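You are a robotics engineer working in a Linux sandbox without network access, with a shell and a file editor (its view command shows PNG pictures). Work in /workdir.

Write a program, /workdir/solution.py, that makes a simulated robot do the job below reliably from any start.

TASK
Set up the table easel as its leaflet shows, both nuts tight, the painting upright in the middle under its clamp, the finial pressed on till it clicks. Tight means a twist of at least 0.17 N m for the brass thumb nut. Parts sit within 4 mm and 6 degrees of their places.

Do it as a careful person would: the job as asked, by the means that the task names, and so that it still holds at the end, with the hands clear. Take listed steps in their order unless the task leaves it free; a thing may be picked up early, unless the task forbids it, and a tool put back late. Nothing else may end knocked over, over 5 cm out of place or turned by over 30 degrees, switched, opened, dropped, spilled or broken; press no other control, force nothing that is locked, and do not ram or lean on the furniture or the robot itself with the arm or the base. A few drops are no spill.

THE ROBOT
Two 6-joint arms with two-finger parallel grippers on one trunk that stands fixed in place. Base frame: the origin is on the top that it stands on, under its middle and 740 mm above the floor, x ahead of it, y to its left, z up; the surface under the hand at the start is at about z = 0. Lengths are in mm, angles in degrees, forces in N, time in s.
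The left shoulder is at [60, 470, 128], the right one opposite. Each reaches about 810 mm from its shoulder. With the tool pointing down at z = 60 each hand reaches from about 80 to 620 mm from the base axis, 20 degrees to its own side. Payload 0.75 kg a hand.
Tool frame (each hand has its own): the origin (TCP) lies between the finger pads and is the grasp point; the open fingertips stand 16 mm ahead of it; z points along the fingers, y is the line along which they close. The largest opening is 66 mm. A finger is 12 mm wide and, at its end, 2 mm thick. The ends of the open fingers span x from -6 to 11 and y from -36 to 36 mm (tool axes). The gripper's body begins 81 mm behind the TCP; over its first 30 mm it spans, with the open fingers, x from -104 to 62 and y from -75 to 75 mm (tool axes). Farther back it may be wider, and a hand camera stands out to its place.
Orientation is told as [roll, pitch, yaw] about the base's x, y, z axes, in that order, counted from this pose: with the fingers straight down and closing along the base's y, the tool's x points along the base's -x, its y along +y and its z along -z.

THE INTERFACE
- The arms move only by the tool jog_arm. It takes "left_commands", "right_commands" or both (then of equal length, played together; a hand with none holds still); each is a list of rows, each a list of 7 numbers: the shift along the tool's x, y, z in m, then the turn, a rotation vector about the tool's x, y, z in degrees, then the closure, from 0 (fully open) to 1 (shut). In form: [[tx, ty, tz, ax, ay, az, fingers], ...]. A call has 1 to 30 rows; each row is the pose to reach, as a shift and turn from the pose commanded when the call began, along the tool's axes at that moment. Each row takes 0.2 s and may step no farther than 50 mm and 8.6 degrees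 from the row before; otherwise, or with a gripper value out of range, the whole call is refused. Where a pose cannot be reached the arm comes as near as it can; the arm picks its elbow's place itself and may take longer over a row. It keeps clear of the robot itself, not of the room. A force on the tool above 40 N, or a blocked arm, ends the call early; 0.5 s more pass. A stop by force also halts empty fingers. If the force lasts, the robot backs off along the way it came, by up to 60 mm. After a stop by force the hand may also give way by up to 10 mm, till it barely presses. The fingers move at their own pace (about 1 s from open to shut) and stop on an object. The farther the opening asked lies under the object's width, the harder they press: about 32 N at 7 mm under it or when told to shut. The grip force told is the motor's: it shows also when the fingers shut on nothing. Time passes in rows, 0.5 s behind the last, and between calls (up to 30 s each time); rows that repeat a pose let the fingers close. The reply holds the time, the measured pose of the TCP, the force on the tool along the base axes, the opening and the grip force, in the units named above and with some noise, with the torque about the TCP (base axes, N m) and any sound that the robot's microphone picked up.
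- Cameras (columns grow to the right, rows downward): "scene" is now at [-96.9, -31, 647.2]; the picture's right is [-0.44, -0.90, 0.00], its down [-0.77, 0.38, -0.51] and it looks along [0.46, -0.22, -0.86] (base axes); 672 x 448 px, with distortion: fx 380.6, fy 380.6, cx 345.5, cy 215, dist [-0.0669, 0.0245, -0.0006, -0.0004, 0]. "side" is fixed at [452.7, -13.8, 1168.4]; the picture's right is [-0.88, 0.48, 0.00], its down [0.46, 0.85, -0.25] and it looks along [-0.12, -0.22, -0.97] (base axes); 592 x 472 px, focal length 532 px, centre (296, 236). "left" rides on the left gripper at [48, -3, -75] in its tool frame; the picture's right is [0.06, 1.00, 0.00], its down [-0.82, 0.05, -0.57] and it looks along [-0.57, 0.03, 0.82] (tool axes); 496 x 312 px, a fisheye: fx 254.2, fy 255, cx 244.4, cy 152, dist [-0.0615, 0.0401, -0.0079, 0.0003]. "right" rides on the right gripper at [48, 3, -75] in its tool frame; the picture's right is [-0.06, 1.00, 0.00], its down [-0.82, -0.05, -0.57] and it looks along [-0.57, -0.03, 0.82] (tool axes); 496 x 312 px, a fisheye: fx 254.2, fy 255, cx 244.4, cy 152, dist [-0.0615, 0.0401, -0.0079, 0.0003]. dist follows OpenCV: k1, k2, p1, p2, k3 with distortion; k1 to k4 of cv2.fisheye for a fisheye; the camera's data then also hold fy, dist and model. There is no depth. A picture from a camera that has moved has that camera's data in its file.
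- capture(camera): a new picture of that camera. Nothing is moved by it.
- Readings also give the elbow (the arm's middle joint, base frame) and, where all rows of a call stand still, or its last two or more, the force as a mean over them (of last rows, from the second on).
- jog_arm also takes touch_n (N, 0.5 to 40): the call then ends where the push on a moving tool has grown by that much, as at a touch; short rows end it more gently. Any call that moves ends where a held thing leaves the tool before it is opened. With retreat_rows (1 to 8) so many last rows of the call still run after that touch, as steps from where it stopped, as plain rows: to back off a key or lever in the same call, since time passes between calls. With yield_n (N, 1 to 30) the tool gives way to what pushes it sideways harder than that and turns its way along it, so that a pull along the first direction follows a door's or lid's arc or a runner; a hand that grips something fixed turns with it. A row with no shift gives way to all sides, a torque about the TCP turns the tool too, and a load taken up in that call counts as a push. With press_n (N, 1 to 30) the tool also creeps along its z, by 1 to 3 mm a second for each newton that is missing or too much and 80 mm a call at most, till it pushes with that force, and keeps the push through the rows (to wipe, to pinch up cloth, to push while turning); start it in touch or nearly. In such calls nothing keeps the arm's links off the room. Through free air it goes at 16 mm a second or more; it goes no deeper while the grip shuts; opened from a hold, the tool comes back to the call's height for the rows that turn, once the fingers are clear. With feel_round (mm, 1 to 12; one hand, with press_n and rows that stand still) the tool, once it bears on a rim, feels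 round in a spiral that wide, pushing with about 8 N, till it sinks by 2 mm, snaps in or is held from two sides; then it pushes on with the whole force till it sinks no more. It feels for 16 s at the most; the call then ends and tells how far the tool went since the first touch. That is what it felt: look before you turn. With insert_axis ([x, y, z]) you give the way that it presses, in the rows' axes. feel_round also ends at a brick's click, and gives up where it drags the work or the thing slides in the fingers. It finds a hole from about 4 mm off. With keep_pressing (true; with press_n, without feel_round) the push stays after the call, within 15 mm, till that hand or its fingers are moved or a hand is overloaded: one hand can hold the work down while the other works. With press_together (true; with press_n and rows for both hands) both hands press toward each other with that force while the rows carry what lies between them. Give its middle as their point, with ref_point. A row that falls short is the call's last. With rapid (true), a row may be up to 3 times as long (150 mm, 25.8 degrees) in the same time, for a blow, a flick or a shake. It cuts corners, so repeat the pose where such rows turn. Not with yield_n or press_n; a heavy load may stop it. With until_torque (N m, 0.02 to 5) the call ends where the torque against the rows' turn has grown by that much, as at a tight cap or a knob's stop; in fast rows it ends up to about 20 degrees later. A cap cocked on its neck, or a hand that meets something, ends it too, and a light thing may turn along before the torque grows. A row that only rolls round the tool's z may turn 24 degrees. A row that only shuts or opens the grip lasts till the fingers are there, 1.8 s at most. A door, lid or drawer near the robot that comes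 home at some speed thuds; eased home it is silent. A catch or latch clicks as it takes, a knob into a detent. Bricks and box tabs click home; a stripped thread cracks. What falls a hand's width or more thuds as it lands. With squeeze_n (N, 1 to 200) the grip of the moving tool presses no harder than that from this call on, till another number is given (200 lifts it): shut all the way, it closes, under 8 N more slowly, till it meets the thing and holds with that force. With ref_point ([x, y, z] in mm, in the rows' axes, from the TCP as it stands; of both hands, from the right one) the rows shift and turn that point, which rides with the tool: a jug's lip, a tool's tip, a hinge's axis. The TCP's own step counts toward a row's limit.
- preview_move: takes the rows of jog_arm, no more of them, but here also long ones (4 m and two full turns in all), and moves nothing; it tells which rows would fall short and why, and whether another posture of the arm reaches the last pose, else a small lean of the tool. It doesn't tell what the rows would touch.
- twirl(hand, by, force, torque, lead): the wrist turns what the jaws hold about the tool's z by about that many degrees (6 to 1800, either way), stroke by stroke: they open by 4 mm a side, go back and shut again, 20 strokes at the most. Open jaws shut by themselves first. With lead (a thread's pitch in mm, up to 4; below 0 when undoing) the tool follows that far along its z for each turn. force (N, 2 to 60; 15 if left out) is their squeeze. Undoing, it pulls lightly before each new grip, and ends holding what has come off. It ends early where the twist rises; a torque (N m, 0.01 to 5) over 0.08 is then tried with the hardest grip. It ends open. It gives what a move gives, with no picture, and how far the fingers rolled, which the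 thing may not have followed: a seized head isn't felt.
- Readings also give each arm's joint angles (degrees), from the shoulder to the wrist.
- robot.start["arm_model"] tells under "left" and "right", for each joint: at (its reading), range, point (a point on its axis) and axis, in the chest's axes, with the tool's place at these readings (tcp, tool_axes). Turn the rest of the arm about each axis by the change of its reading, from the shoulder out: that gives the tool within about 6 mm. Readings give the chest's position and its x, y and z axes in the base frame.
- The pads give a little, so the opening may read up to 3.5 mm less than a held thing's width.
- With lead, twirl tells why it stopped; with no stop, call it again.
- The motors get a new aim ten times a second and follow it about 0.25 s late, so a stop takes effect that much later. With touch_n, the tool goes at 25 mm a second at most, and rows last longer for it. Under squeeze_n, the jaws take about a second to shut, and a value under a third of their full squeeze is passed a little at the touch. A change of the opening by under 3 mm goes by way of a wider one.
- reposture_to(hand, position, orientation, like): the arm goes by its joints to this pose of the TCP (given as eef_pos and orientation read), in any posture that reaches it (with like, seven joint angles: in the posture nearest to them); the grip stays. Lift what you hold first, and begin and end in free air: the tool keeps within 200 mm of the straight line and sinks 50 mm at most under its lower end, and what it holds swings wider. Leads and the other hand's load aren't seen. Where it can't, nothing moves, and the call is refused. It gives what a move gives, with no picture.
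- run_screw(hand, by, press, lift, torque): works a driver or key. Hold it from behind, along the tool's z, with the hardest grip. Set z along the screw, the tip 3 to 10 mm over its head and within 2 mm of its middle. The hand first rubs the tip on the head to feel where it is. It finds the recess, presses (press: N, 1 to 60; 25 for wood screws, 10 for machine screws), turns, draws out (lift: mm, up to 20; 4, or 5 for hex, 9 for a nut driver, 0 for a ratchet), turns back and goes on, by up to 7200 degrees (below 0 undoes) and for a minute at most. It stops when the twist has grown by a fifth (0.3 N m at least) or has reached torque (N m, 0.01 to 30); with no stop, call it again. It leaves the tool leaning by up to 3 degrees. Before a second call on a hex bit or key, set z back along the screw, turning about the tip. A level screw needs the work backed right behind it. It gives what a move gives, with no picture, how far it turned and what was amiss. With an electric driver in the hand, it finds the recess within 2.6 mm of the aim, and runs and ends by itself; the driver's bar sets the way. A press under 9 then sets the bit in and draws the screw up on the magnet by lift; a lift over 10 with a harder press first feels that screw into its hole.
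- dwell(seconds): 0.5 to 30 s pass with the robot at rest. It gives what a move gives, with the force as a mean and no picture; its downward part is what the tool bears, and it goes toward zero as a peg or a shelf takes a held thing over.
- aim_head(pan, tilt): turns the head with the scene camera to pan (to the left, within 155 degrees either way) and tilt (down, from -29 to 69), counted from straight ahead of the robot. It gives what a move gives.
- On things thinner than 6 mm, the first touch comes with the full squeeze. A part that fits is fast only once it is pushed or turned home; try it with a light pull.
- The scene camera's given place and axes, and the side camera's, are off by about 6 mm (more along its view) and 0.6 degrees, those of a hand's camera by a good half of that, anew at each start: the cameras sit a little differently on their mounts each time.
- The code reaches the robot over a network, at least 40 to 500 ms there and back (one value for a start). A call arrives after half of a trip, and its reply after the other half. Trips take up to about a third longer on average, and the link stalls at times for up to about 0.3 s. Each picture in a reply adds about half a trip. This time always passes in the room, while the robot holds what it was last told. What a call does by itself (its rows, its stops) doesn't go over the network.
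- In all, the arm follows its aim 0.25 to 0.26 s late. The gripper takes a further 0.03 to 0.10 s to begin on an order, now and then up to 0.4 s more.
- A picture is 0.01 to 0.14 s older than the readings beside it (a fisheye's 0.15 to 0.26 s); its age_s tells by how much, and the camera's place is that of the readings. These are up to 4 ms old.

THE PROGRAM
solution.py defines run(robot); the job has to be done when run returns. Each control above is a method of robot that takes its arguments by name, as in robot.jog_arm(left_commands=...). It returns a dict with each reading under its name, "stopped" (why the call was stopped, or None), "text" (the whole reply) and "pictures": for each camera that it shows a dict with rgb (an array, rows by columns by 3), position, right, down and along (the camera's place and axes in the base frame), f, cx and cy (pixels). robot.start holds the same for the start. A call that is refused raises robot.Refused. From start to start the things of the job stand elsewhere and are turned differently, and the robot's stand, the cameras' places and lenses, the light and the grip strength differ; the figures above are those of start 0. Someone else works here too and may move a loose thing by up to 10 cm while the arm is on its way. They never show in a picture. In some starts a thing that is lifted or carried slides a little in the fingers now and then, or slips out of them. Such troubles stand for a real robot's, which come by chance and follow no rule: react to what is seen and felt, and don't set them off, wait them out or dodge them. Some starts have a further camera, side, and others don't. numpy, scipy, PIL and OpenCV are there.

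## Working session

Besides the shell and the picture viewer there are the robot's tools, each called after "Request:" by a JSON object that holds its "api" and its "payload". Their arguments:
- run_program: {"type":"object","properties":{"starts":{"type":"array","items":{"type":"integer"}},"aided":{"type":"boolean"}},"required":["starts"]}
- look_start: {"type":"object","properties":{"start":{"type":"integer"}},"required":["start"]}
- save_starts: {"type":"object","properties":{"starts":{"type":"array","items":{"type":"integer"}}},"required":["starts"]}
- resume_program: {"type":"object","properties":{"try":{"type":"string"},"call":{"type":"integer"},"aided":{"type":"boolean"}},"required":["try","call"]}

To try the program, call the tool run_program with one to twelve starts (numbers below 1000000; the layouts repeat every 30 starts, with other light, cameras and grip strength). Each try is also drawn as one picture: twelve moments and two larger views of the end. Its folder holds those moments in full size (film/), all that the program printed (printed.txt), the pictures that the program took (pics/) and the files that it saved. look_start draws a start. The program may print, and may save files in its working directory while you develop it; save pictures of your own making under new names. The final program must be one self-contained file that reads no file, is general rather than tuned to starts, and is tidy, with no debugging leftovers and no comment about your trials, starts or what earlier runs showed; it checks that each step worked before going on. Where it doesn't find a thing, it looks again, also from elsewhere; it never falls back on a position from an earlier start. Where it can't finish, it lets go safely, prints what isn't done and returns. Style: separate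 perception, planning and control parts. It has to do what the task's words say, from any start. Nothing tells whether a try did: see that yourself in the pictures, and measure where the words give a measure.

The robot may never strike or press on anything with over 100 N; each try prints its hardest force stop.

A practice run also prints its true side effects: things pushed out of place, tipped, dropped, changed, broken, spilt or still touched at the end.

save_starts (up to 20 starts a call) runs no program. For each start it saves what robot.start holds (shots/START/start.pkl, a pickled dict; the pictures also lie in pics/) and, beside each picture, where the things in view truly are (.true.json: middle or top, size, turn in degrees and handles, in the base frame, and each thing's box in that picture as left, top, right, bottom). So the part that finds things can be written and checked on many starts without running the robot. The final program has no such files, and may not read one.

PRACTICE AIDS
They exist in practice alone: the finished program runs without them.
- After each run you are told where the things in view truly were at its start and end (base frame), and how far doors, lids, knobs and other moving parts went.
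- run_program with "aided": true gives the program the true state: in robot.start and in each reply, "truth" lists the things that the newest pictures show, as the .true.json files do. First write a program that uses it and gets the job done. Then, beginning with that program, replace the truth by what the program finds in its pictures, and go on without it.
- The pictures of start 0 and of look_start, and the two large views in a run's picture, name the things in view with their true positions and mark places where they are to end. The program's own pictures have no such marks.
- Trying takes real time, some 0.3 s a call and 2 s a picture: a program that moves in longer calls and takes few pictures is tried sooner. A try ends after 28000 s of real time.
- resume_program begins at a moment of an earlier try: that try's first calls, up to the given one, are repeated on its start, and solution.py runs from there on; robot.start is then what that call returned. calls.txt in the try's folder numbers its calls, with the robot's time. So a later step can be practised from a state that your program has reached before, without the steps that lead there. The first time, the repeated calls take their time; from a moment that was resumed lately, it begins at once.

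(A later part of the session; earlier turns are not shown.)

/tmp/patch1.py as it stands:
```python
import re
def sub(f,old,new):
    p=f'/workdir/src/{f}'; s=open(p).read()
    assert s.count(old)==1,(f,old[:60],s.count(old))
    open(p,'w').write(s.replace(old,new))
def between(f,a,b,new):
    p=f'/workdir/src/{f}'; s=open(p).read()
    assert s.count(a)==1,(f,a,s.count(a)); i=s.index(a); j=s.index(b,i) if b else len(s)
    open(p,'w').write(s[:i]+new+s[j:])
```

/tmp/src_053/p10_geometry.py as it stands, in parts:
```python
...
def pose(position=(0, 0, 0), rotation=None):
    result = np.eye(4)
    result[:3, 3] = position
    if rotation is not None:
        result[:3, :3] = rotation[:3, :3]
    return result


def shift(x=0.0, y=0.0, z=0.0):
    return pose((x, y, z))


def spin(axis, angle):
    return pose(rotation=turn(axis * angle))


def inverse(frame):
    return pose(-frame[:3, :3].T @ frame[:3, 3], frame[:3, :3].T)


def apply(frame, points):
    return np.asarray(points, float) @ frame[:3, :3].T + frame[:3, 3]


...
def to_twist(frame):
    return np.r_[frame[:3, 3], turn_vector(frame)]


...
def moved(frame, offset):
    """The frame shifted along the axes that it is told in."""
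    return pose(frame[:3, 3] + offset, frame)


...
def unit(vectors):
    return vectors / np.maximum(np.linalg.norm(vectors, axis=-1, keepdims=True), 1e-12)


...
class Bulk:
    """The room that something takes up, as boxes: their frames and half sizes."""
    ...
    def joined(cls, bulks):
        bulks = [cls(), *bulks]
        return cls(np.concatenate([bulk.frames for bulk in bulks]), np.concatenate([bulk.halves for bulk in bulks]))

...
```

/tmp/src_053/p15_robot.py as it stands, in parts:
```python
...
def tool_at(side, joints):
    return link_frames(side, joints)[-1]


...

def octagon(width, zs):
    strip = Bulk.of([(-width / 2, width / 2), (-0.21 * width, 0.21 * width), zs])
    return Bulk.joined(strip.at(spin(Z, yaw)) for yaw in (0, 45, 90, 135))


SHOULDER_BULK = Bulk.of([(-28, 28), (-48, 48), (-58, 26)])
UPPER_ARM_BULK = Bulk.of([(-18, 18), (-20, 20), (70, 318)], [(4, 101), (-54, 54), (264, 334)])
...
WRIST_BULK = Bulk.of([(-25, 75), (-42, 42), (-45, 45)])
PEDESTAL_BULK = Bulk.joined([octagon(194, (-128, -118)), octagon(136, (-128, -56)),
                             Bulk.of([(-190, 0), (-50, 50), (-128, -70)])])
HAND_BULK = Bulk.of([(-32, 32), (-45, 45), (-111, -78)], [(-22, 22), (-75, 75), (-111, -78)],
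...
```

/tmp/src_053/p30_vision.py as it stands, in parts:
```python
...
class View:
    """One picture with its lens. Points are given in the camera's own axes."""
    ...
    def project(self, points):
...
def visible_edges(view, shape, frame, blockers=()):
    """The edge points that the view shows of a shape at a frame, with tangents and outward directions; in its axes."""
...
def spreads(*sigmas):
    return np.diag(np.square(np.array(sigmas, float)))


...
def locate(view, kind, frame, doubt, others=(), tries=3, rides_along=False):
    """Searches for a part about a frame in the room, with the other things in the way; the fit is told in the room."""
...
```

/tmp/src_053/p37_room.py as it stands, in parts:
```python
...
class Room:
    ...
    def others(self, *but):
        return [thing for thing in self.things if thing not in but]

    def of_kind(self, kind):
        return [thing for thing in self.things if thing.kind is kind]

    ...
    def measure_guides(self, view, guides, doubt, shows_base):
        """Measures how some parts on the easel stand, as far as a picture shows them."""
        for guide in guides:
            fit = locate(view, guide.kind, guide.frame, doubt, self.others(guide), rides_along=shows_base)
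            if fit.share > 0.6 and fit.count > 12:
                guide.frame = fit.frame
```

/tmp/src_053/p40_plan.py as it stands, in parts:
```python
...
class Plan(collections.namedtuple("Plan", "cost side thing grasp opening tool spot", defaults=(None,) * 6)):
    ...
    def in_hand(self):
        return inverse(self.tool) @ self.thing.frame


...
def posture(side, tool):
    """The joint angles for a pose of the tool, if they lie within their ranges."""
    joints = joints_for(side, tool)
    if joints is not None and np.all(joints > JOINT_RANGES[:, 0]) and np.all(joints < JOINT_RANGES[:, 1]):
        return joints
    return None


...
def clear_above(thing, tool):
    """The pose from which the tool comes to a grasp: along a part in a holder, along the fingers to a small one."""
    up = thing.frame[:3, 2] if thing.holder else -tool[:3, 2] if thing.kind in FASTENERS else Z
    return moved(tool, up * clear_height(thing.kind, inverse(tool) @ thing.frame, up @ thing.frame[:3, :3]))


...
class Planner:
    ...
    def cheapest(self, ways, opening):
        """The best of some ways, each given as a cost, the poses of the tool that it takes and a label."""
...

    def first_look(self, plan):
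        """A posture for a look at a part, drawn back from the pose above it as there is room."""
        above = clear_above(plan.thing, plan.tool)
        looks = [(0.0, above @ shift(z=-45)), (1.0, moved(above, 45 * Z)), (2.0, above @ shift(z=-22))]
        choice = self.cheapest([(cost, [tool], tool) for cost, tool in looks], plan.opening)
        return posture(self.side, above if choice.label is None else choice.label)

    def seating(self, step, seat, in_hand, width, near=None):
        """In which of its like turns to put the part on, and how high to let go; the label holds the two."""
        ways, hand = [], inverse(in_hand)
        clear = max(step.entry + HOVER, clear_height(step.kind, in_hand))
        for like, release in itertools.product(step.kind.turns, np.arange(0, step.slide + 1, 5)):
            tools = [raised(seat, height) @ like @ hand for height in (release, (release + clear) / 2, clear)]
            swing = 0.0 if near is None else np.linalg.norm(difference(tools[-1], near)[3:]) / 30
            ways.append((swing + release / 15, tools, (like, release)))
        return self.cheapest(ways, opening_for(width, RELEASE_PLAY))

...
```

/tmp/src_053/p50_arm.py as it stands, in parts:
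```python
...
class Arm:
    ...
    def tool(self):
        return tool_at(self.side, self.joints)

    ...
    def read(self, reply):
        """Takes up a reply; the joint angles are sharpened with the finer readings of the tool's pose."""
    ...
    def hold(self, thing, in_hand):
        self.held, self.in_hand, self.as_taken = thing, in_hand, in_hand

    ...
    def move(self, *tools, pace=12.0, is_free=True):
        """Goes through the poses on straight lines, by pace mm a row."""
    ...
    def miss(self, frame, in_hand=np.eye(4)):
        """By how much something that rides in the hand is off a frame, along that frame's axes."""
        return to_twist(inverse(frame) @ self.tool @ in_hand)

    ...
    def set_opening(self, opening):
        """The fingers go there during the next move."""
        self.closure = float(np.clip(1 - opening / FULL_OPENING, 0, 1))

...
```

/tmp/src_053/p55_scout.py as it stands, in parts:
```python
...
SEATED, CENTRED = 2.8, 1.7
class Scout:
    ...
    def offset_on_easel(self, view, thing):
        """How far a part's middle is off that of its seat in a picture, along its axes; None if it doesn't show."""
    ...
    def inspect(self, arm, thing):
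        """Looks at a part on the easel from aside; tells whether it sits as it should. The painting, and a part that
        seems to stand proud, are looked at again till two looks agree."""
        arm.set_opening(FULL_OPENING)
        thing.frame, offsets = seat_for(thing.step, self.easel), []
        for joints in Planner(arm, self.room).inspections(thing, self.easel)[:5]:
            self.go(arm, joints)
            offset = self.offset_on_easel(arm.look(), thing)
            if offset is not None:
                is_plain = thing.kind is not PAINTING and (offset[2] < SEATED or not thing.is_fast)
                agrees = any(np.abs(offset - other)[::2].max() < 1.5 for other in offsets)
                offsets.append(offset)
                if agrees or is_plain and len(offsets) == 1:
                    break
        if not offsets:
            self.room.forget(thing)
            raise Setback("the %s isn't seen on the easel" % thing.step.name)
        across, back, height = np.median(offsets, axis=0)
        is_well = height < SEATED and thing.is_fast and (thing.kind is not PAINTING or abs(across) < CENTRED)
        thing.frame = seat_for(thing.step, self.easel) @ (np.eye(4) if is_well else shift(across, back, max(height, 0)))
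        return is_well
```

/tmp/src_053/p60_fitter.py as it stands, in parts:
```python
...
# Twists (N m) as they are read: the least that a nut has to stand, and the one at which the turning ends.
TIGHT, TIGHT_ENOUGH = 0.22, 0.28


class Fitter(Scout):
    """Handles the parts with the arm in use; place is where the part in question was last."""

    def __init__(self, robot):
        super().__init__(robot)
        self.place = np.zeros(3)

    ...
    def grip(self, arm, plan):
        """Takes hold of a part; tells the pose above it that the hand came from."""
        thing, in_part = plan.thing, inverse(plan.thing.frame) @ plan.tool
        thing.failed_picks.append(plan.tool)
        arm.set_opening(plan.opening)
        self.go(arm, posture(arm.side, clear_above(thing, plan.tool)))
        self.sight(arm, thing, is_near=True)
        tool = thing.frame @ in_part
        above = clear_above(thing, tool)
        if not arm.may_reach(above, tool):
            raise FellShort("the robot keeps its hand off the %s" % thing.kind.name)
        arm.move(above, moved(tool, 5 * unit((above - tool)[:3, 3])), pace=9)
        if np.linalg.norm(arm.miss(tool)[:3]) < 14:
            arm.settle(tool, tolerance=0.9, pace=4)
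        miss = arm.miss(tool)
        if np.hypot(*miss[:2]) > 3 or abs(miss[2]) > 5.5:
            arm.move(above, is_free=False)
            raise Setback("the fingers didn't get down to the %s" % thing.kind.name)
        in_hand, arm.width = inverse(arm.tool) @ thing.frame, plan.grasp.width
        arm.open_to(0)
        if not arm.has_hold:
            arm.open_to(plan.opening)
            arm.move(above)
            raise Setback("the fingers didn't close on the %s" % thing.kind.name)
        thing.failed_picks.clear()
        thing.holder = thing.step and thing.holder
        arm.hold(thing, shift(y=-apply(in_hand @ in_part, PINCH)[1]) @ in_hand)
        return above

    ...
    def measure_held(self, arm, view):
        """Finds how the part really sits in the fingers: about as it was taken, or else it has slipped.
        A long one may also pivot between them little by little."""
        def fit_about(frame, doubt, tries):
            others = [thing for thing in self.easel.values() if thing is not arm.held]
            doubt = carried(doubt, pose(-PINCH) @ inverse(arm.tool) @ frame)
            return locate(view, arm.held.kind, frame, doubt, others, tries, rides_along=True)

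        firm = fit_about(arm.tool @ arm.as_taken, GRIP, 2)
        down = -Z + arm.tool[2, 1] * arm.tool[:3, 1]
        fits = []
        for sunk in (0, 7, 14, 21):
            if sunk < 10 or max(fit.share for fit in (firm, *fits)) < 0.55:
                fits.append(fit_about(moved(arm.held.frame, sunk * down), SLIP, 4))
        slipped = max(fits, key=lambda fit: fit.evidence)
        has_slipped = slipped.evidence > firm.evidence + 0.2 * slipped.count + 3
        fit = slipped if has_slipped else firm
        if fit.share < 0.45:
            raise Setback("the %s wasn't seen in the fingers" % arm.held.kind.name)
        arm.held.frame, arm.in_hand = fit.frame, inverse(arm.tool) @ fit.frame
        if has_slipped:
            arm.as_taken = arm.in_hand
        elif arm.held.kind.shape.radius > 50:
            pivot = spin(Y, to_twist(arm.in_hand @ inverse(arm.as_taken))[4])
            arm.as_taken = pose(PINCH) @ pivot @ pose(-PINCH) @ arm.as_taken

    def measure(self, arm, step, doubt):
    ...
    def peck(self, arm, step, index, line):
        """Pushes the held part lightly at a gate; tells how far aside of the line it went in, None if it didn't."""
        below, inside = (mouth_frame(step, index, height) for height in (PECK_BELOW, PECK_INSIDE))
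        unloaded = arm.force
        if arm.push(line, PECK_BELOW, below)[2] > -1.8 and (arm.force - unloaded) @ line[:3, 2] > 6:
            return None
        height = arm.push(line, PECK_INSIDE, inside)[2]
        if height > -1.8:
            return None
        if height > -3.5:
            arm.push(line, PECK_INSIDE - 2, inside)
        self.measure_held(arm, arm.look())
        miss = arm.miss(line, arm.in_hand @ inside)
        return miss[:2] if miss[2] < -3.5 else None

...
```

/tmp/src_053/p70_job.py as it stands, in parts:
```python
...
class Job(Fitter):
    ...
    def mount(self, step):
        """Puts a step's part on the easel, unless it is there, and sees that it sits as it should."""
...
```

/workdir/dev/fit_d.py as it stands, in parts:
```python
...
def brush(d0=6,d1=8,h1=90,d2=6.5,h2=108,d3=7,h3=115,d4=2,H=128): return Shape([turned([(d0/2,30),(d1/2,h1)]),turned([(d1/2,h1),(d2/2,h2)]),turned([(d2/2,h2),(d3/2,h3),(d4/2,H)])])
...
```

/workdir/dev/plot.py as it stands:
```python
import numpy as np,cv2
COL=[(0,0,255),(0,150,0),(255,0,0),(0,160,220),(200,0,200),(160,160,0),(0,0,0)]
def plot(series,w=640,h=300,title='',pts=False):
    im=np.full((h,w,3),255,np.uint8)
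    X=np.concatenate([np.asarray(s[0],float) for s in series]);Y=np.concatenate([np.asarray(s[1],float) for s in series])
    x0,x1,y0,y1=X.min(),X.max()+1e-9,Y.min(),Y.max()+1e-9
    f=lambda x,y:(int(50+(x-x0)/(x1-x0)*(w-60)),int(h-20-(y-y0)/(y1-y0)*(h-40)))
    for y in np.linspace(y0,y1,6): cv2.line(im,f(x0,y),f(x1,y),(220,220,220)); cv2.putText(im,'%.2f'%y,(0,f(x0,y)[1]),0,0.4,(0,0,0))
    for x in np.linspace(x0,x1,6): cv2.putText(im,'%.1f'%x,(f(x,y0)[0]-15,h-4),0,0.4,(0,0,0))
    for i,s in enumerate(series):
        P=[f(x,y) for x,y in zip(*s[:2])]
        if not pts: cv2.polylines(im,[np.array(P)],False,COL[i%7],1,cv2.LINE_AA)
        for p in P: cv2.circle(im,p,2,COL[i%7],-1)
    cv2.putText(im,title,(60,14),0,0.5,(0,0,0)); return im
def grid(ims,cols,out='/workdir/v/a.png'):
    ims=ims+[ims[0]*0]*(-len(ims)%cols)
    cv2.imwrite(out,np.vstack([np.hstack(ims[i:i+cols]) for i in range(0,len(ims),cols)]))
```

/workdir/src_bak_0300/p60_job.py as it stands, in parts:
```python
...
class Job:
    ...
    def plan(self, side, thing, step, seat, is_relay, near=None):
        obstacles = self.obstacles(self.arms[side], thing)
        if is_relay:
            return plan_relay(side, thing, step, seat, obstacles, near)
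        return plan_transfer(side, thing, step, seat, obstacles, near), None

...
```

```bash
cd /workdir; (python3 dev/t_plan.py $(seq 0 14) > /tmp/pa0.txt & python3 dev/t_plan.py $(seq 15 29) > /tmp/pa1.txt; wait); python3 - <<'EOF'
exec(open('/tmp/patch1.py').read())
sub('p15_robot.py','''PEDESTAL_BULK = Bulk.joined([octagon(194, (-128, -118)), octagon(136, (-128, -56)),
                             Bulk.of([(-190, 0), (-50, 50), (-128, -70)])])''',
'''# A pedestal counts as wide as its foot all the way up.
PEDESTAL_BULK = Bulk.of(*([(-x, x), (-y, y), (-128, -46)] for x, y in ((100, 45), (88, 70), (60, 89))),
                        [(-190, 0), (-50, 50), (-128, -70)])''')
between('p15_robot.py','def octagon(','SHOULDER_BULK =','')
EOF
(python3 dev/t_plan.py $(seq 0 14) > /tmp/pb0.txt & python3 dev/t_plan.py $(seq 15 29) > /tmp/pb1.txt; wait); diff <(cat /tmp/pa?.txt | sed 's/ [0-9]*s$//') <(cat /tmp/pb?.txt| sed 's/ [0-9]*s$//')
```

```text
6c6
< 5 
---
> 5 nut:7.5/30
27c27
< 26 red(R):10.0/0 pai:4.5/-20
---
> 26 red(R):10.0/0 nut:7.1/22 pai:4.5/-20
```

```bash
cd /workdir; python3 - <<'EOF'
exec(open('/tmp/patch1.py').read())
sub('p60_fitter.py','''        for sunk in (0, 7, 14, 21):
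            if sunk < 10 or max(fit.share for fit in (firm, *fits)) < 0.55:
                fits.append(fit_about(moved(arm.held.frame, sunk * down), SLIP, 4))
''','''        for sunk, pivot in SLIPS:
            if len(fits) < 2 or max(fit.share for fit in (firm, *fits)) < 0.6:
                fits.append(fit_about(moved(arm.tool @ pivoted(arm.in_hand, pivot), sunk * down), SLIP, 4))
''')
sub('p60_fitter.py','''            pivot = spin(Y, to_twist(arm.in_hand @ inverse(arm.as_taken))[4])
            arm.as_taken = pose(PINCH) @ pivot @ pose(-PINCH) @ arm.as_taken
''','''            arm.as_taken = pivoted(arm.as_taken, to_twist(arm.in_hand @ inverse(arm.as_taken))[4])
''')
sub('p60_fitter.py','''TIGHT, TIGHT_ENOUGH = 0.22, 0.28

''','''TIGHT, TIGHT_ENOUGH = 0.22, 0.28
# How far a part may have sunk and pivoted in the fingers, the likeliest first.
SLIPS = [(0, 0), (7, 0), (14, 0), (21, 0), (0, 10), (0, -10), (0, 20), (0, -20), (0, 30), (0, -30)]


def pivoted(in_hand, angle):
    return pose(PINCH) @ spin(Y, angle) @ pose(-PINCH) @ in_hand

''')
EOF
cat > dev/t_held.py <<'EOF'
"""t_held.py RUN CK n...: replays measure_held on recorded pictures."""
import sys; sys.path.insert(0,'/workdir/dev')
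import lib as L
from lib import *
import pickle,cv2
def load(path):
    class Up(pickle.Unpickler):
        def persistent_load(s,n): return None if n=='robot' else getattr(L,n)
    return Up(open(path,'rb')).load()
run,ck=sys.argv[1],sys.argv[2]; ns=list(map(int,sys.argv[3:]))
_,job=load(f'/workdir/runs/{run}/ck_{ck}.pkl' if ck.isdigit() else ck); st=STEPS[int(ck.split('ck_')[-1].split('.')[0])]
J=pickle.load(open(f'/workdir/runs/{run}/jogs.pkl','rb')); F=pickle.load(open(f'/workdir/runs/{run}/fits.pkl','rb'))
th=[t for t in job.room.of_kind(st.kind) if t.step is None][0]; ims=[]
loc=L.locate; got=[]
def spy(*a,**k):
    f=loc(*a,**k); got.append('%.2f/%d'%(f.share,f.count)); return f
L.locate=spy
for i,n in enumerate(ns):
    j=[j for j in J if j['n']<n][-1]; arm=job.arms[j['side']]; arm.reading=j['reading']; f=next(f for f in F if f['n']==n)
    if i==0: first=arm.mount@f['guess']; arm.hold(th,first)
    th.frame=arm.tool@arm.in_hand
    view=View(f['pic'],f['pose'],POSE_NOISE*2,[(FINGERS[a],b) for a,b in f['blockers'] if isinstance(a,int)]); got.clear()
    try: job.measure_held(arm,view); r='ok'
    except Setback: r='UNSEEN'
    print(n,r,to_twist(pose(-PINCH)@arm.in_hand@inverse(first)@pose(PINCH)).round(1),*got)
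    im=cv2.resize((255*(view.rgb[:,:,::-1]/255)**.8).astype(np.uint8),None,fx=3,fy=3,interpolation=cv2.INTER_CUBIC); fr=inverse(arm.mount)@arm.in_hand
    Q,_,_=visible_edges(view,th.kind.shape,fr,view.blockers)
    for u in (view.project(apply(fr,Q))+.5)*3-.5 if len(Q) else []: cv2.circle(im,(int(u[0]*16),int(u[1]*16)),16,(0,255,0),-1,cv2.LINE_AA,4)
    ims.append(im[::-1,::-1][200:780,600:850])
cv2.imwrite('/workdir/v/a.png',np.hstack(ims))
EOF
python3 dev/t_held.py 054_start437 runs/053_start437/ck_14.pkl 630 632 634 636 638 642; python3 dev/t_held.py 053_start437 14 627 630 633 639 644 647
```

```text
627 ok [ 0.  -0.1  0.6  0.1 13.1  0.1] 0.41/13 0.37/27 0.35/26 0.38/30 0.32/16 0.68/49
630 ok [ 0.1  0.   0.6 -0.  13.1  0. ] 0.80/57 0.77/55 0.69/48
633 ok [ 0.   0.   0.6 -0.  13.1 -0. ] 0.77/55 0.78/57 0.75/54
639 ok [-0.8  0.2  0.4  0.3 18.8  0.2] 0.52/60 0.37/25 0.43/27 0.49/19 0.42/14 0.53/62 0.34/11 0.45/50 0.41/24 0.26/41 0.32/52
644 ok [ 0.2 -0.1  0.6  0.  17.8  0. ] 0.59/67 0.62/72 0.44/51
647 ok [ 0.2 -0.1  0.6 -0.1 17.7 -0. ] 0.55/64 0.59/66 0.52/58 0.54/45 0.42/15 0.56/63 0.28/9 0.39/47 0.32/14 0.30/50 0.31/38Traceback (most recent call last):
  File "/workdir/dev/t_held.py", line 12, in <module>
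    J=pickle.load(open(f'/workdir/runs/{run}/jogs.pkl','rb')); F=pickle.load(open(f'/workdir/runs/{run}/fits.pkl','rb'))
                  ~~~~^^^^^^^^^^^^^^^^^^^^^^^^^^^^^^^^^^^^^^
FileNotFoundError: [Errno 2] No such file or directory: '/workdir/runs/054_start437/jogs.pkl'
```

View /workdir/v/a.png

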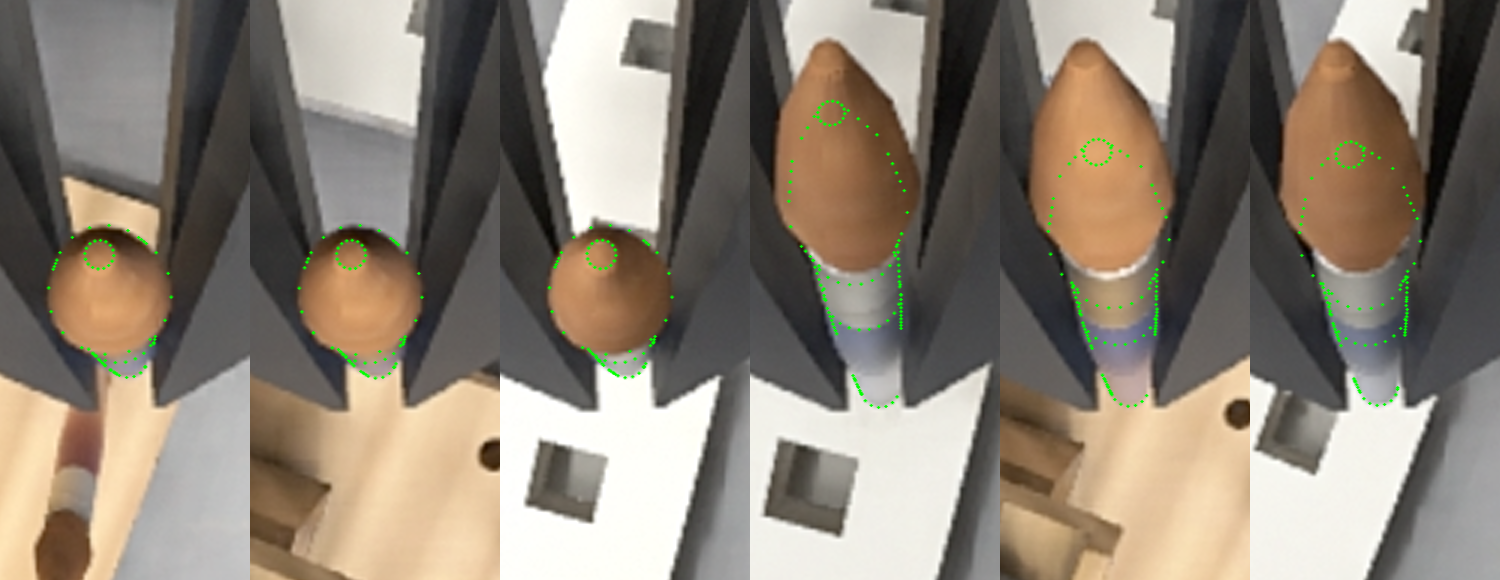

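```bash
cd /workdir; python3 - <<'EOF'
exec(open('/tmp/patch1.py').read())
sub('p60_fitter.py','''SLIPS = [(0, 0), (7, 0), (14, 0), (21, 0), (0, 10), (0, -10), (0, 20), (0, -20), (0, 30), (0, -30)]''',
'''SLIPS = [(0, 0), (7, 0), (14, 0), (21, 0), (-6, 0), *itertools.product((0, -6, 8), (10, -10)), (0, 20), (0, -20)]''')
sub('p60_fitter.py','''fit.share for fit in (firm, *fits)) < 0.6:''','''fit.share for fit in (firm, *fits)) < 0.62:''')
EOF
python3 dev/t_held.py 053_start437 14 627 630 633 639 644 647
python3 - <<'EOF'
import re,glob,collections,numpy as np
D=collections.defaultdict(list)
for f in glob.glob('/workdir/runs/053_*/log.txt'):
    G=collections.defaultdict(list)
    for m in re.finditer(r'\[(\d+) \d+s\]    fit ([a-z ]+) (\d\.\d\d)/(\d+)',open(f).read()): G[m[1],m[2]].append(float(m[3]))
    for (n,k),v in G.items():
        if len(v) in(3,4,5) and k not in('base',): D[k].append(max(v[:3]))
for k,v in D.items(): print(k,len(v),np.percentile(v,[0,2,10,50]).round(2),'under .62: %d'%(np.array(v)<.62).sum())
EOF
```

```text
627 ok [ 0.  -0.1  0.6  0.1 13.1  0.1] 0.41/13 0.37/27 0.35/26 0.38/30 0.32/16 0.28/9 0.68/49
630 ok [ 0.1  0.   0.6 -0.  13.1  0. ] 0.80/57 0.77/55 0.69/48
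633 ok [ 0.   0.   0.6 -0.  13.1 -0. ] 0.77/55 0.78/57 0.75/54
639 ok [ 3.  -0.1 -6.5  0.2 18.3  0.2] 0.52/60 0.37/25 0.43/27 0.49/19 0.42/14 0.69/84
644 ok [ 3.  -0.1 -6.5  0.1 18.3  0.1] 0.79/92 0.79/92 0.62/70
647 ok [ 3.  -0.1 -6.6 -0.  18.2  0. ] 0.72/84 0.72/84 0.55/62
ledge 54 [0.72 0.74 0.77 0.83] under .62: 0
clamp 61 [0.51 0.58 0.74 0.85] under .62: 2
collar 78 [0.61 0.63 0.74 0.84] under .62: 2
nut 53 [0.66 0.67 0.74 0.85] under .62: 0
post 78 [0.63 0.67 0.74 0.85] under .62: 0
head rail 64 [0.74 0.75 0.79 0.86] under .62: 0
mast 59 [0.68 0.69 0.72 0.8 ] under .62: 0
painting 48 [0.74 0.79 0.82 0.88] under .62: 0
finial 31 [0.7  0.71 0.73 0.85] under .62: 0
dipper 36 [0.68 0.69 0.74 0.82] under .62: 0
red brush 75 [0.31 0.4  0.63 0.76] under .62: 7
```

```bash
cd /workdir; for s in 430 423; do echo == $s; awk '/STEP 9/{f=1} /STEP 10/{f=0} f' runs/053_start$s/log.txt | grep -v "fit base\|fit painting\|fit ledge\|confirm" | sed 's/  */ /g' | cut -c1-130; done; for d in runs/053_start*; do echo -n "${d: -3}: "; awk '/STEP 9/{f=1} /STEP 10/{f=0} f&&/SEATED/{printf "%s ",$4} f&&/picked/{printf "| "} f&&/SETBACK/{printf "S "}' $d/log.txt; echo; done
```

```text
== 430
[472 845s] STEP 9 painting
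[472 845s] work painting [525. 53. 8.] left cost 6.68 tilt 54 w 14 open 32.0 
[485 877s] calibrated [-0.9 0.5 -0.7 3.2 0.3 5.5] [-2. -1.9 3.5 -0.1 0.2 0.1] [ 336.4 -162.3 -0.1] -88.4
[487 883s] work painting [522. 60. 8.] left cost 5.44 tilt 54 w 14 open 32.0 
[494 892s] picked 13.1 q [-25. 26. 85. -60. 49. -92.]
[500 906s] brought; release 0.0 q [ -52. 37. 47. -39. 59. -139.]
[507 916s] push -4.0 -> [ 0.3 -0.8 -1.5] F [ 3. -5. 0.]
[508 917s] push -6.5 -> [ 1.5 -0. -5. ] F [ 3. -2. 5.]
[513 924s] push -2.5 -> [ 1.3 -2.6 0.9] F [ 3. -4. 0.]
[520 944s] SEATED 3.32 1.4 0.67
[523 952s] SEATED 2.01 1.2 -0.12
[528 964s] SETBACK the fingers didn't get down to the painting
[531 977s] SEATED 3.33 1.56 0.5
[533 984s] SEATED 1.72 1.05 0.36
[536 993s] SEATED 2.98 1.35 -0.41
[547 1019s] picked 13.2 q [ -52. 35. 56. -45. 53. -133.]
[553 1027s] push -2.5 -> [ 0.6 -1.8 0.6] F [ 2. -2. 0.]
[560 1046s] SEATED 1.04 1.52 0.37
[562 1054s] SEATED -0.2 1.54 -0.5
[562 1054s] == checkpoint 10
== 423
[434 719s] STEP 9 painting
[434 719s] work painting [498. -21. 8.] right cost 4.44 tilt -20 w 14 open 32.0 
[436 724s] work painting [501. -21. 8.] right cost 3.42 tilt -20 w 14 open 32.0 
[441 730s] SETBACK the fingers didn't get down to the painting
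[443 733s] fit stand 0.88/127 [-3. -2.2 0.1 0. 0. 2.8]
[443 733s] work painting [499. -18. 8.] right cost 6.29 tilt -36 w 14 open 32.0 
[445 736s] work painting [501. -20. 8.] right cost 5.95 tilt -36 w 14 open 32.0 
[451 744s] picked 13.3 q [ 35. 27. 74. 28. 53. -52.]
[456 757s] brought; release 0.0 q [ 13. 2. 94. 38. 91. -84.]
[458 760s] push -4.0 -> [-0.4 0.8 0.1] F [3. 0. 5.]
[459 762s] push -6.5 -> [-3.9 2.1 0.6] F [ 0. 0. 12.]
[460 763s] push 4.0 -> [ 0.3 -1.4 2.8] F [-1. 0. -0.]
[464 767s] push -4.0 -> [ 0.6 0.5 -4.4] F [ 3. 0. -0.]
[465 769s] push -6.5 -> [-0.1 0.5 -6.6] F [ 1. -0. 2.]
[469 773s] push -2.5 -> [-0.3 -0.6 -0.4] F [2. 0. 3.]
[474 782s] SEATED -0.6 2.09 -0.82
[476 785s] SEATED -1.04 1.25 -0.48
[476 785s] == checkpoint 10
420: | 0.51 0.92 
422: | -1.43 -0.74 -0.75 
423: S | -0.6 -1.04 
429: | 0.37 0.84 
430: | 3.32 2.01 S 3.33 1.72 2.98 | 1.04 -0.2 
432: | 1.07 0.7 
434: | -0.73 -0.24 
435: | -6.13 -6.28 | 0.02 0.44 
436: | 0.24 0.32 
437: | -1.65 -1.91 | 0.35 0.34 
438: | 1.9 | 1.15 
440: | -1.11 -1.15 
```

```bash
cd /workdir; ls runs/053_start430/film | head -20 | tr '\n' ' '; grep -n "POSE_NOISE =" src/*.py; python3 dev/dx.py 2 0.62 053_start430:560 053_start430:562
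```

```text
00_0s.png 01_44s.png 02_105s.png 03_154s.png 04_219s.png 05_309s.png 06_476s.png 07_656s.png 08_813s.png 09_951s.png 10_1175s.png 11_1368s.png src/p35_calib.py:5:POSE_NOISE = spreads(0.45, 0.45, 0.45, 0.1, 0.1, 0.1)
```

View /workdir/v/a.png

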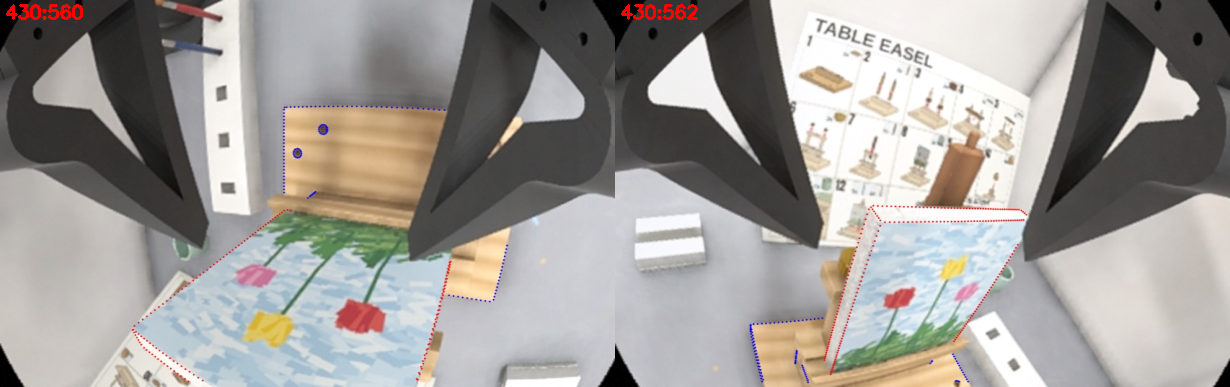

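```bash
cd /workdir; cat > dev/t_paint.py <<'EOF'
"""Measures the painting in the later pictures of runs."""
import sys,glob,re; sys.path.insert(0,'/workdir/dev')
import lib as L
from lib import *
import pickle
from multiprocessing import Pool
def load(path):
    class Up(pickle.Unpickler):
        def persistent_load(s,n): return None if n=='robot' else getattr(L,n)
    return Up(open(path,'rb')).load()
def one(run):
    F=pickle.load(open(f'{run}/fits.pkl','rb')); out=[]; cks=[load(f'{run}/ck_{k}.pkl')[0] for k in (9,10,11,12,13,14)]
    txt=open(run+'/log.txt').read(); ns=[int(x) for x in re.findall(r'\[(\d+) \d+s\]  SEATED',txt)]
    for k,(a,b) in enumerate(zip(cks,cks[1:])):
        for n in [n for n in ns if a<n<=b][-2:]:
            _,job=load(f'{run}/ck_{10+k}.pkl'); f=next(f for f in F if f['n']==n)
            view=View(f['pic'],f['pose'],POSE_NOISE*2*float(os.environ.get('K',1)),[(FINGERS[a],b) for a,b in f['blockers'] if isinstance(a,int)])
            p=job.easel['painting']; o=job.offset_on_easel(view,p)
            out.append('-' if o is None else '%.1f(%.1f)'%(o[0],apply(inverse(job.easel['base'].frame),p.middle)[0]))
        out.append('|')
    return run[-3:]+' '+' '.join(out)
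with Pool(2) as P: print('\n'.join(P.map(one,sorted(glob.glob('/workdir/runs/'+sys.argv[1]+'*')))))
EOF
python3 dev/t_paint.py 053
```

```text
420 0.5(1.7) 0.9(2.2) | -0.3(0.9) | 0.6(1.9) | - | - |
422 -0.7(-0.6) -0.8(-0.6) | -1.1(-0.9) | -0.8(-0.6) | - | - |
423 -0.6(-0.5) -1.0(-1.0) | 0.1(0.2) | -0.1(0.0) | - | - |
429 0.4(0.1) 0.8(0.6) | 0.2(-0.0) | 1.4(1.1) | - | - |
430 1.1(3.5) -0.5(1.9) | -0.6(1.8) -0.1(2.4) | 0.4(2.9) | - | - |
432 1.0(0.8) 0.7(0.5) | 1.1(0.9) | 0.2(0.0) -1.3(-1.5) | - | - |
434 -0.7(0.3) -0.2(0.8) | -0.4(0.6) | -0.9(0.1) | - | - |
435 0.0(0.1) 0.4(0.5) | 1.2(1.3) | 1.9(2.0) | - | 0.2(0.4) |
436 0.2(0.3) 0.3(0.3) | 0.5(0.5) | 0.7(0.7) | - | - |
437 0.3(0.8) 0.3(0.8) | 0.4(0.8) | -2.0(-1.5) | - | 1.2(1.7) |
438 1.9(1.7) 1.2(1.0) | 1.0(0.8) | 0.4(0.2) | - | - |
440 -1.1(-0.8) -1.1(-0.8) | -1.8(-1.5) | -1.7(-1.4) | - | -1.0(-0.7) |
```

```bash
cd /workdir; cat > /tmp/lx.py <<'EOF'
import sys,glob,re; sys.path.insert(0,'/workdir/dev')
import lib as L
from lib import *
import pickle
def load(path):
    class Up(pickle.Unpickler):
        def persistent_load(s,n): return None if n=='robot' else getattr(L,n)
    return Up(open(path,'rb')).load()
for run in sorted(glob.glob('/workdir/runs/053*')):
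    o=[]
    for k in (5,8,9,10):
        _,j=load(f'{run}/ck_{k}.pkl'); e=j.easel; t=to_twist(inverse(e['base'].frame@e['ledge'].step.place)@e['ledge'].frame); o.append(t[[0,1,4,5]].round(1).tolist())
    print(run[-3:],*o)
EOF
python3 /tmp/lx.py
```

```text
420 [0.1, 0.5, 0.0, -0.3] [0.1, 0.5, 0.0, -0.3] [0.0, -0.2, -0.1, 0.2] [0.3, -0.0, 0.6, -0.1]
422 [0.6, 0.6, 0.0, 0.2] [0.6, 0.6, 0.0, 0.2] [0.4, -0.0, 0.1, -0.4] [0.2, 0.1, -0.0, -0.1]
423 [0.4, 0.6, 0.0, 0.4] [0.4, 0.6, 0.0, 0.4] [-0.0, -0.2, -0.0, 0.3] [0.0, 0.1, 0.0, 0.1]
429 [-0.7, 0.5, 0.0, -0.1] [-0.7, 0.5, 0.0, -0.1] [-0.3, -0.7, -0.2, 0.3] [-0.4, -0.2, 0.0, 0.5]
430 [1.2, 0.7, 0.1, -0.2] [1.2, 0.7, 0.1, -0.2] [0.8, 0.2, 0.3, 0.2] [0.3, 0.0, 1.4, 0.6]
432 [0.8, 0.9, 0.0, 0.3] [0.8, 0.9, 0.0, 0.3] [0.8, 0.9, 0.0, 0.3] [0.2, 0.6, -0.2, -0.1]
434 [0.0, 0.4, 0.1, 0.3] [0.0, 0.4, 0.1, 0.3] [0.5, -0.6, -0.3, 0.4] [0.2, 0.4, 0.5, 0.2]
435 [0.2, 0.7, 0.1, 0.0] [0.2, 0.7, 0.1, 0.0] [0.1, 0.4, 0.2, -0.1] [-0.1, 0.2, 0.1, -0.2]
436 [0.4, 0.4, 0.1, 0.1] [0.4, 0.4, 0.1, 0.1] [0.3, 0.2, 0.1, 0.7] [-0.0, 0.3, 0.0, 0.0]
437 [0.5, 0.5, -0.1, 0.3] [0.5, 0.5, -0.1, 0.3] [0.2, 0.5, -0.1, -0.2] [0.5, 0.0, -0.0, 0.3]
438 [0.5, 0.4, -0.1, 0.4] [0.5, 0.4, -0.1, 0.4] [0.3, -0.5, 0.0, -0.0] [-0.0, -0.1, -0.1, -0.2]
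440 [0.2, 0.2, -0.0, 0.0] [0.2, 0.2, -0.0, 0.0] [-0.1, 0.1, -0.1, -0.2] [-0.2, 0.0, 0.3, 0.1]
```

```bash
cd /workdir; python3 - <<'EOF'
exec(open('/tmp/patch1.py').read())
sub('p37_room.py','''        """Measures how some parts on the easel stand, as far as a picture shows them."""
        for guide in guides:
            fit = locate(view, guide.kind, guide.frame, doubt, self.others(guide), rides_along=shows_base)
''','''        """Measures how some parts on the easel stand, as far as a picture shows them.
        Those that rest on both posts lie level."""
        for guide in guides:
            freedom = spreads(1, 1, 1, 1, 0.05 if guide.kind in (LEDGE, RAIL) else 1, 1)
            fit = locate(view, guide.kind, guide.frame, doubt * freedom, self.others(guide), rides_along=shows_base)
''')
sub('p55_scout.py','''        seems to stand proud, are looked at again till two looks agree."""
        arm.set_opening(FULL_OPENING)
''','''        seems to stand proud, are looked at again till two looks agree. The finial shows only from above, so its click
        has to vouch for its height."""
        arm.set_opening(FULL_OPENING)
        highest = np.inf if thing.kind is FINIAL else SEATED
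''')
sub('p55_scout.py','(offset[2] < SEATED or not','(offset[2] < highest or not')
sub('p55_scout.py','is_well = height < SEATED and','is_well = height < highest and')
EOF
for d in runs/053_start*; do echo -n "${d: -3}: "; grep "SETBACK" $d/log.txt | sed 's/ [0-9]*s\] SETBACK//; s/\[//; s/the //g' | grep -v "finial doesn't come\|blue brush wasn't" | head -6 | tr '\n' ';'; echo; done
```

```text
420: 
422: 536 clamp isn't where it was seen;
423: 441 fingers didn't get down to painting;576 red brush isn't where it was seen;
429: 
430: 323 nut isn't where it was seen;528 fingers didn't get down to painting;
432: 850 blue brush isn't where it was seen;
434: 
435: 
436: 
437: 660 blue brush isn't where it was seen;664 blue brush isn't where it was seen;685 no grasp was found;687 no grasp was found;
438: 
440: 
```

```bash
cd /workdir; p(){ awk -F'[][ ]' -v a=$2 -v b=$3 '$2>=a && $2<=b' runs/053_start$1/log.txt | sed 's/  */ /g' | grep -v "fit base\|confirm base\|checkpoint" | cut -c1-110; echo; }; p 423 574 582; p 432 848 856; p 423 436 441; cat > /tmp/jj.py <<'EOF'
import sys; sys.path.insert(0,'/workdir/dev')
from lib import *
import pickle
J=pickle.load(open(f'/workdir/runs/{sys.argv[1]}/jogs.pkl','rb'))
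for j in J:
    if int(sys.argv[2])<=j['n']<=int(sys.argv[3]):
        T=tool_at(j['side'],j['reading']+j['offsets'])
        print(j['n'],round(j['t']),(j['reading']+j['offsets']).round(),T[:3,3].round(1),'lag',to_twist(inverse(j['aim'])@tool_at(j['side'],j['reading']))[:3].round(1),j['F'][:3].round())
EOF
python3 /tmp/jj.py 053_start423 437 451; python3 /tmp/jj.py 053_start430 523 528;  python3 /tmp/jj.py 053_start430 538 547; python3 dev/dx.py 3 0.5 053_start423:576 053_start432:850 053_start423:438
```

```text
[576 949s] fit red brush 0.61/25 [ 0.6 1.3 0. -0. 0. -0. ]
[576 949s] confirm red brush False colour 0.00 [ 208. -416.] -89
[576 949s] SETBACK the red brush isn't where it was seen
[578 951s] fit rack 1.00/152 [ 0.5 0.1 0.6 0.1 0. -0. ]
[578 951s] confirm rack True colour 0.90 [ 314. -415.] -89
[578 951s] work red brush [ 208. -417. 7.] right cost 2.11 tilt 14 w 7.4 open 25.4 
[580 954s] fit red brush 0.73/24 [-0.4 -1.7 -0. 0. -0. 0. ]
[580 954s] confirm red brush True colour 0.00 [ 207. -416.] -89
[580 954s] work red brush [ 207. -416. 7.] right cost 2.02 tilt 14 w 7.4 open 25.4 
[582 956s] fit red brush 0.76/65 [ 0.5 3.2 0.1 -0. 0. -0. ]
[582 956s] confirm red brush True colour 0.03 [ 210. -417.] -89

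[850 1366s] fit red brush 0.63/26 [ 1.4 -2. -0. 0. 0. -0. ]
[850 1366s] confirm blue brush False colour 0.00 [ 258. -400.] -90
[850 1366s] SETBACK the blue brush isn't where it was seen
[852 1368s] fit rack 1.00/156 [ 1.5 1.2 0.9 0.1 0. -0.3]
[852 1368s] confirm rack True colour 0.93 [ 320. -401.] -90
[852 1368s] work blue brush [ 259. -401. 7.] right cost 2.33 tilt 14 w 7.4 open 25.4 
[854 1370s] fit red brush 0.72/28 [-0.7 1. -0. -0. 0. 0. ]
[854 1370s] confirm blue brush True colour 0.00 [ 260. -400.] -90
[854 1370s] work blue brush [ 260. -400. 7.] right cost 2.21 tilt 14 w 7.4 open 25.4 
[856 1372s] fit red brush 0.76/65 [ 0.1 0.5 -0. 0. 0.1 0. ]
[856 1372s] confirm blue brush True colour 0.00 [ 261. -400.] -90

[436 724s] fit painting 0.88/176 [-1.2 2.3 -0.1 0. -0. 2.6]
[436 724s] confirm painting True colour 0.04 [501. -21.] -105
[436 724s] work painting [501. -21. 8.] right cost 3.42 tilt -20 w 14 open 32.0 
[438 726s] fit painting 0.93/142 [ 0.3 -0.2 0. 0. 0. 0.1]
[438 726s] confirm painting True colour 0.00 [500. -21.] -105
[441 730s] SETBACK the fingers didn't get down to the painting

437 726 [ 39.  37.  45.  12.  82. -36.] [485.4 -73.  184.1] lag [ 5.9 -1.  15. ] [2. 1. 1.]
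440 729 [ 39.  36.  51.  12.  76. -37.] [485.7 -73.6 167.2] lag [ 5.6  0.1 16.8] [4. 3. 1.]
441 730 [ 39.  37.  45.  12.  82. -36.] [486.5 -74.8 186.2] lag [ 5.7 -0.4 14.4] [-4. -4. -2.]
442 733 [ 56.  26.  64. -21.  76. -32.] [413.7 -65.6 192.6] lag [-0.5  7.8 18.1] [ 2.  3. -0.]
444 736 [ 33.  23.  66.  26.  66. -50.] [479.7 -99.8 225.2] lag [10.4 -0.1 16.5] [ 0.  1. -0.]
446 739 [ 35.  26.  68.  26.  59. -48.] [486.  -77.1 183.4] lag [ 9.1 -0.7 11.2] [-2. -2. -1.]
449 741 [ 35.  27.  73.  28.  54. -51.] [485.4 -77.2 158.3] lag [6.4 0.7 7.9] [-2. -1. -1.]
450 742 [ 35.  27.  74.  28.  53. -51.] [485.2 -77.7 150.9] lag [8.1 0.  8.5] [-2. -2.  0.]
451 744 [ 35.  27.  74.  28.  53. -52.] [485.4 -77.4 151. ] lag [ 7.8 -0.1  8.6] [3. 1. 3.]
524 960 [ -51.   31.   61.  -56.   46. -124.] [ 370.4 -105.7  259.4] lag [-13.4  -2.8   7.2] [-1.  1. -1.]
527 962 [ -51.   30.   68.  -64.   42. -114.] [ 365.1 -102.5  236.7] lag [-11.7  -2.2   4.5] [ 2. -1.  2.]
528 964 [ -51.   31.   63.  -60.   45. -121.] [ 371.2 -102.6  258.5] lag [-13.5  -2.    5.7] [-2.  3. -1.]
539 1010 [ -52.   39.   41.  -38.   62. -143.] [ 371.6 -106.4  252.4] lag [-15.1  -4.1  13. ] [-2.  4. -2.]
542 1013 [ -52.   35.   54.  -44.   54. -134.] [ 367.6 -104.   228.1] lag [-20.   -8.4  15.7] [ 2. -1. -1.]
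543 1014 [ -52.   35.   56.  -45.   53. -133.] [ 366.4 -103.2  219.7] lag [-23.1  -9.4  16.8] [-1. -0. -2.]
544 1016 [ -52.   35.   56.  -45.   52. -133.] [ 366.9 -103.1  220.9] lag [-22.9  -9.5  16.9] [ 2. -3. -2.]
545 1017 [ -52.   35.   56.  -45.   53. -133.] [ 364.6 -103.4  223.9] lag [-18.2  -5.1  12.6] [-0.  0. -1.]
546 1018 [ -52.   35.   56.  -45.   53. -133.] [ 366.  -103.2  221.9] lag [-14.4  -3.9  10.7] [ 3. -4.  1.]
547 1019 [ -52.   35.   56.  -45.   53. -133.] [ 365.9 -103.3  221.9] lag [-14.3  -3.8  10.8] [-0. -0.  0.]
```

View /workdir/v/a.png

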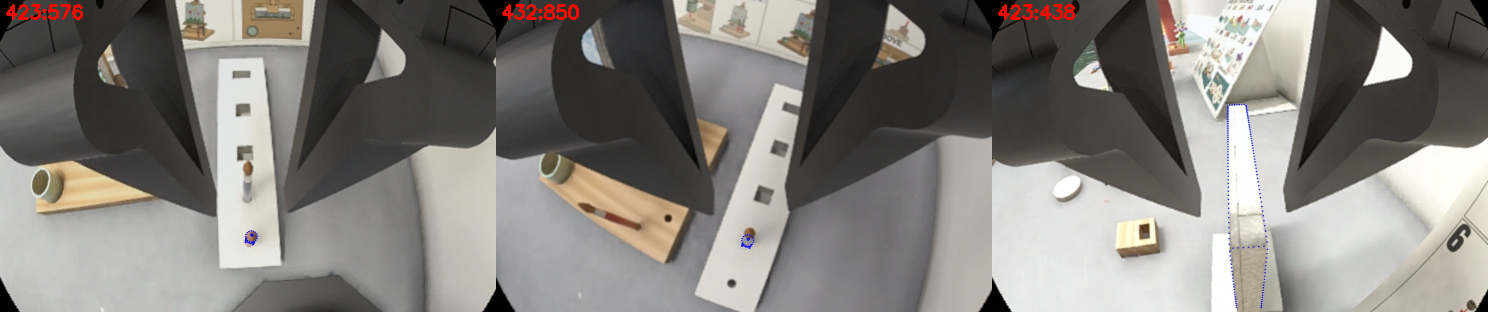

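```bash
cd /workdir; python3 - <<'EOF'
exec(open('/tmp/patch1.py').read())
between('p40_plan.py','    def first_look(self, plan):','    def seating(self, step, seat, in_hand','''    def first_look(self, plan):
        """A posture for a look at a part, drawn back from the pose above it as there is room; not along a brush."""
        above, ways = clear_above(plan.thing, plan.tool), []
        for cost, tool in ((0.0, above @ shift(z=-45)), (1.0, moved(above, 45 * Z)), (2.0, above @ shift(z=-22)),
                           (2.0, above @ shift(25, 0, -45))):
            eye = (inverse(plan.thing.frame) @ tool @ NOMINAL_MOUNT[self.side])[:3, 3]
            is_end_on = plan.thing.kind.shape is BRUSH_SHAPE and np.hypot(*eye[:2]) < 30
            ways.append((cost + 4 * is_end_on, [tool], tool))
        choice = self.cheapest(ways, plan.opening)
        return posture(self.side, above if choice.label is None else choice.label)

''')
sub('p60_fitter.py','''        arm.move(above, moved(tool, 5 * unit((above - tool)[:3, 3])), pace=9)
        if np.linalg.norm(arm.miss(tool)[:3]) < 14:
''','''        unloaded = arm.force
        arm.move(above, moved(tool, 5 * unit((above - tool)[:3, 3])), pace=9)
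        if np.linalg.norm(arm.miss(tool)[:3]) < 14 or (arm.force - unloaded)[2] < 4:
''')
EOF
p(){ awk -F'[][ ]' -v a=$2 -v b=$3 '$2>=a && $2<=b' runs/053_start$1/log.txt | sed 's/  */ /g' | grep -v "fit \|confirm base\|checkpoint" | cut -c1-110; echo; }; p 422 534 540; p 430 321 327; (NOISE=1 SEED=1 python3 dev/t_plan.py 5 26 17 29 0 11 20 > /tmp/pb0.txt & NOISE=1 SEED=2 python3 dev/t_plan.py 5 26 26 5 17 29 26 > /tmp/pb1.txt; wait); cat /tmp/pb0.txt /tmp/pb1.txt
```

```text
[534 849s] confirm clamp True colour 0.87 [243. -0.] -91
[534 849s] work clamp [243. -0. -0.] right cost 2.07 tilt -15 w 40 open 58.0 
[536 851s] confirm clamp False colour 0.00 [243. -0.] -91
[536 851s] SETBACK the clamp isn't where it was seen
[538 854s] find clamp 1.66 [267. 52. -0.] -96 up [ 0. -0. 1.]
[538 854s] find clamp 1.54 [267. 52. 20.] 83 up [-0. -0. -1.]
[538 854s] find clamp 1.31 [247. 49. 25.] 85 up [-0. 1. -0.]
[538 854s] find clamp 1.19 [246. 49. 24.] -95 up [-0. -1. -0.]
[538 854s] find clamp 1.14 [266. 53. 20.] -154 up [-1. 0. 0.]
[538 854s] find clamp 1.1 [271. 48. 20.] 96 up [ 1. -0. 0.]
[538 854s] work clamp [267. 52. -0.] right cost 2.74 tilt -15 w 40 open 58.0 
[540 860s] find clamp 1.68 [267. 52. -0.] -96 up [ 0. -0. 1.]
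[540 860s] find clamp 1.52 [267. 52. 20.] 84 up [-0. -0. -1.]
[540 860s] find clamp 1.28 [254. 69. 24.] -6 up [0. 1. 0.]
[540 860s] find clamp 1.33 [252. 49. 24.] -6 up [-0. -1. -0.]
[540 860s] find clamp 0.98 [253. 50. 20.] -81 up [-1. -0. -0.]
[540 860s] find clamp 0.99 [249. 61. 20.] -111 up [ 1. -0. -0.]
[540 860s] confirm clamp True colour 0.87 [267. 52.] -96
[540 860s] work clamp [267. 52. -0.] right cost 2.23 tilt -15 w 40 open 58.0 

[321 584s] confirm nut True colour 1.00 [ 235. -468.] 0
[321 584s] work nut [ 235. -468. -0.] right cost 2.37 tilt 0 w 23.5 open 41.5 
[323 587s] confirm nut False colour 0.00 [ 235. -468.] 0
[323 587s] SETBACK the nut isn't where it was seen
[325 590s] confirm rack True colour 0.87 [ 247. -358.] -84

5 nut:7.5/30 9s
26 red(R):10.0/0 nut:7.1/22 pai:4.5/-20 17s
17 pai:5.5/-28 6s
29 pai(L):6.8/54 5s
0  5s
11 pai:4.8/-28 5s
20  4s
5 nut:7.5/30 9s
26 red(R):10.0/0 pai:4.5/-20 17s
26 red(R):10.0/0 nut:8.3/30 pai:4.5/-20 17s
5 nut:7.5/30 9s
17 pai:5.5/-28 5s
29 pai(L):6.8/54 5s
26 red(R):10.0/0 nut:7.1/22 pai:4.5/-20 16s
```

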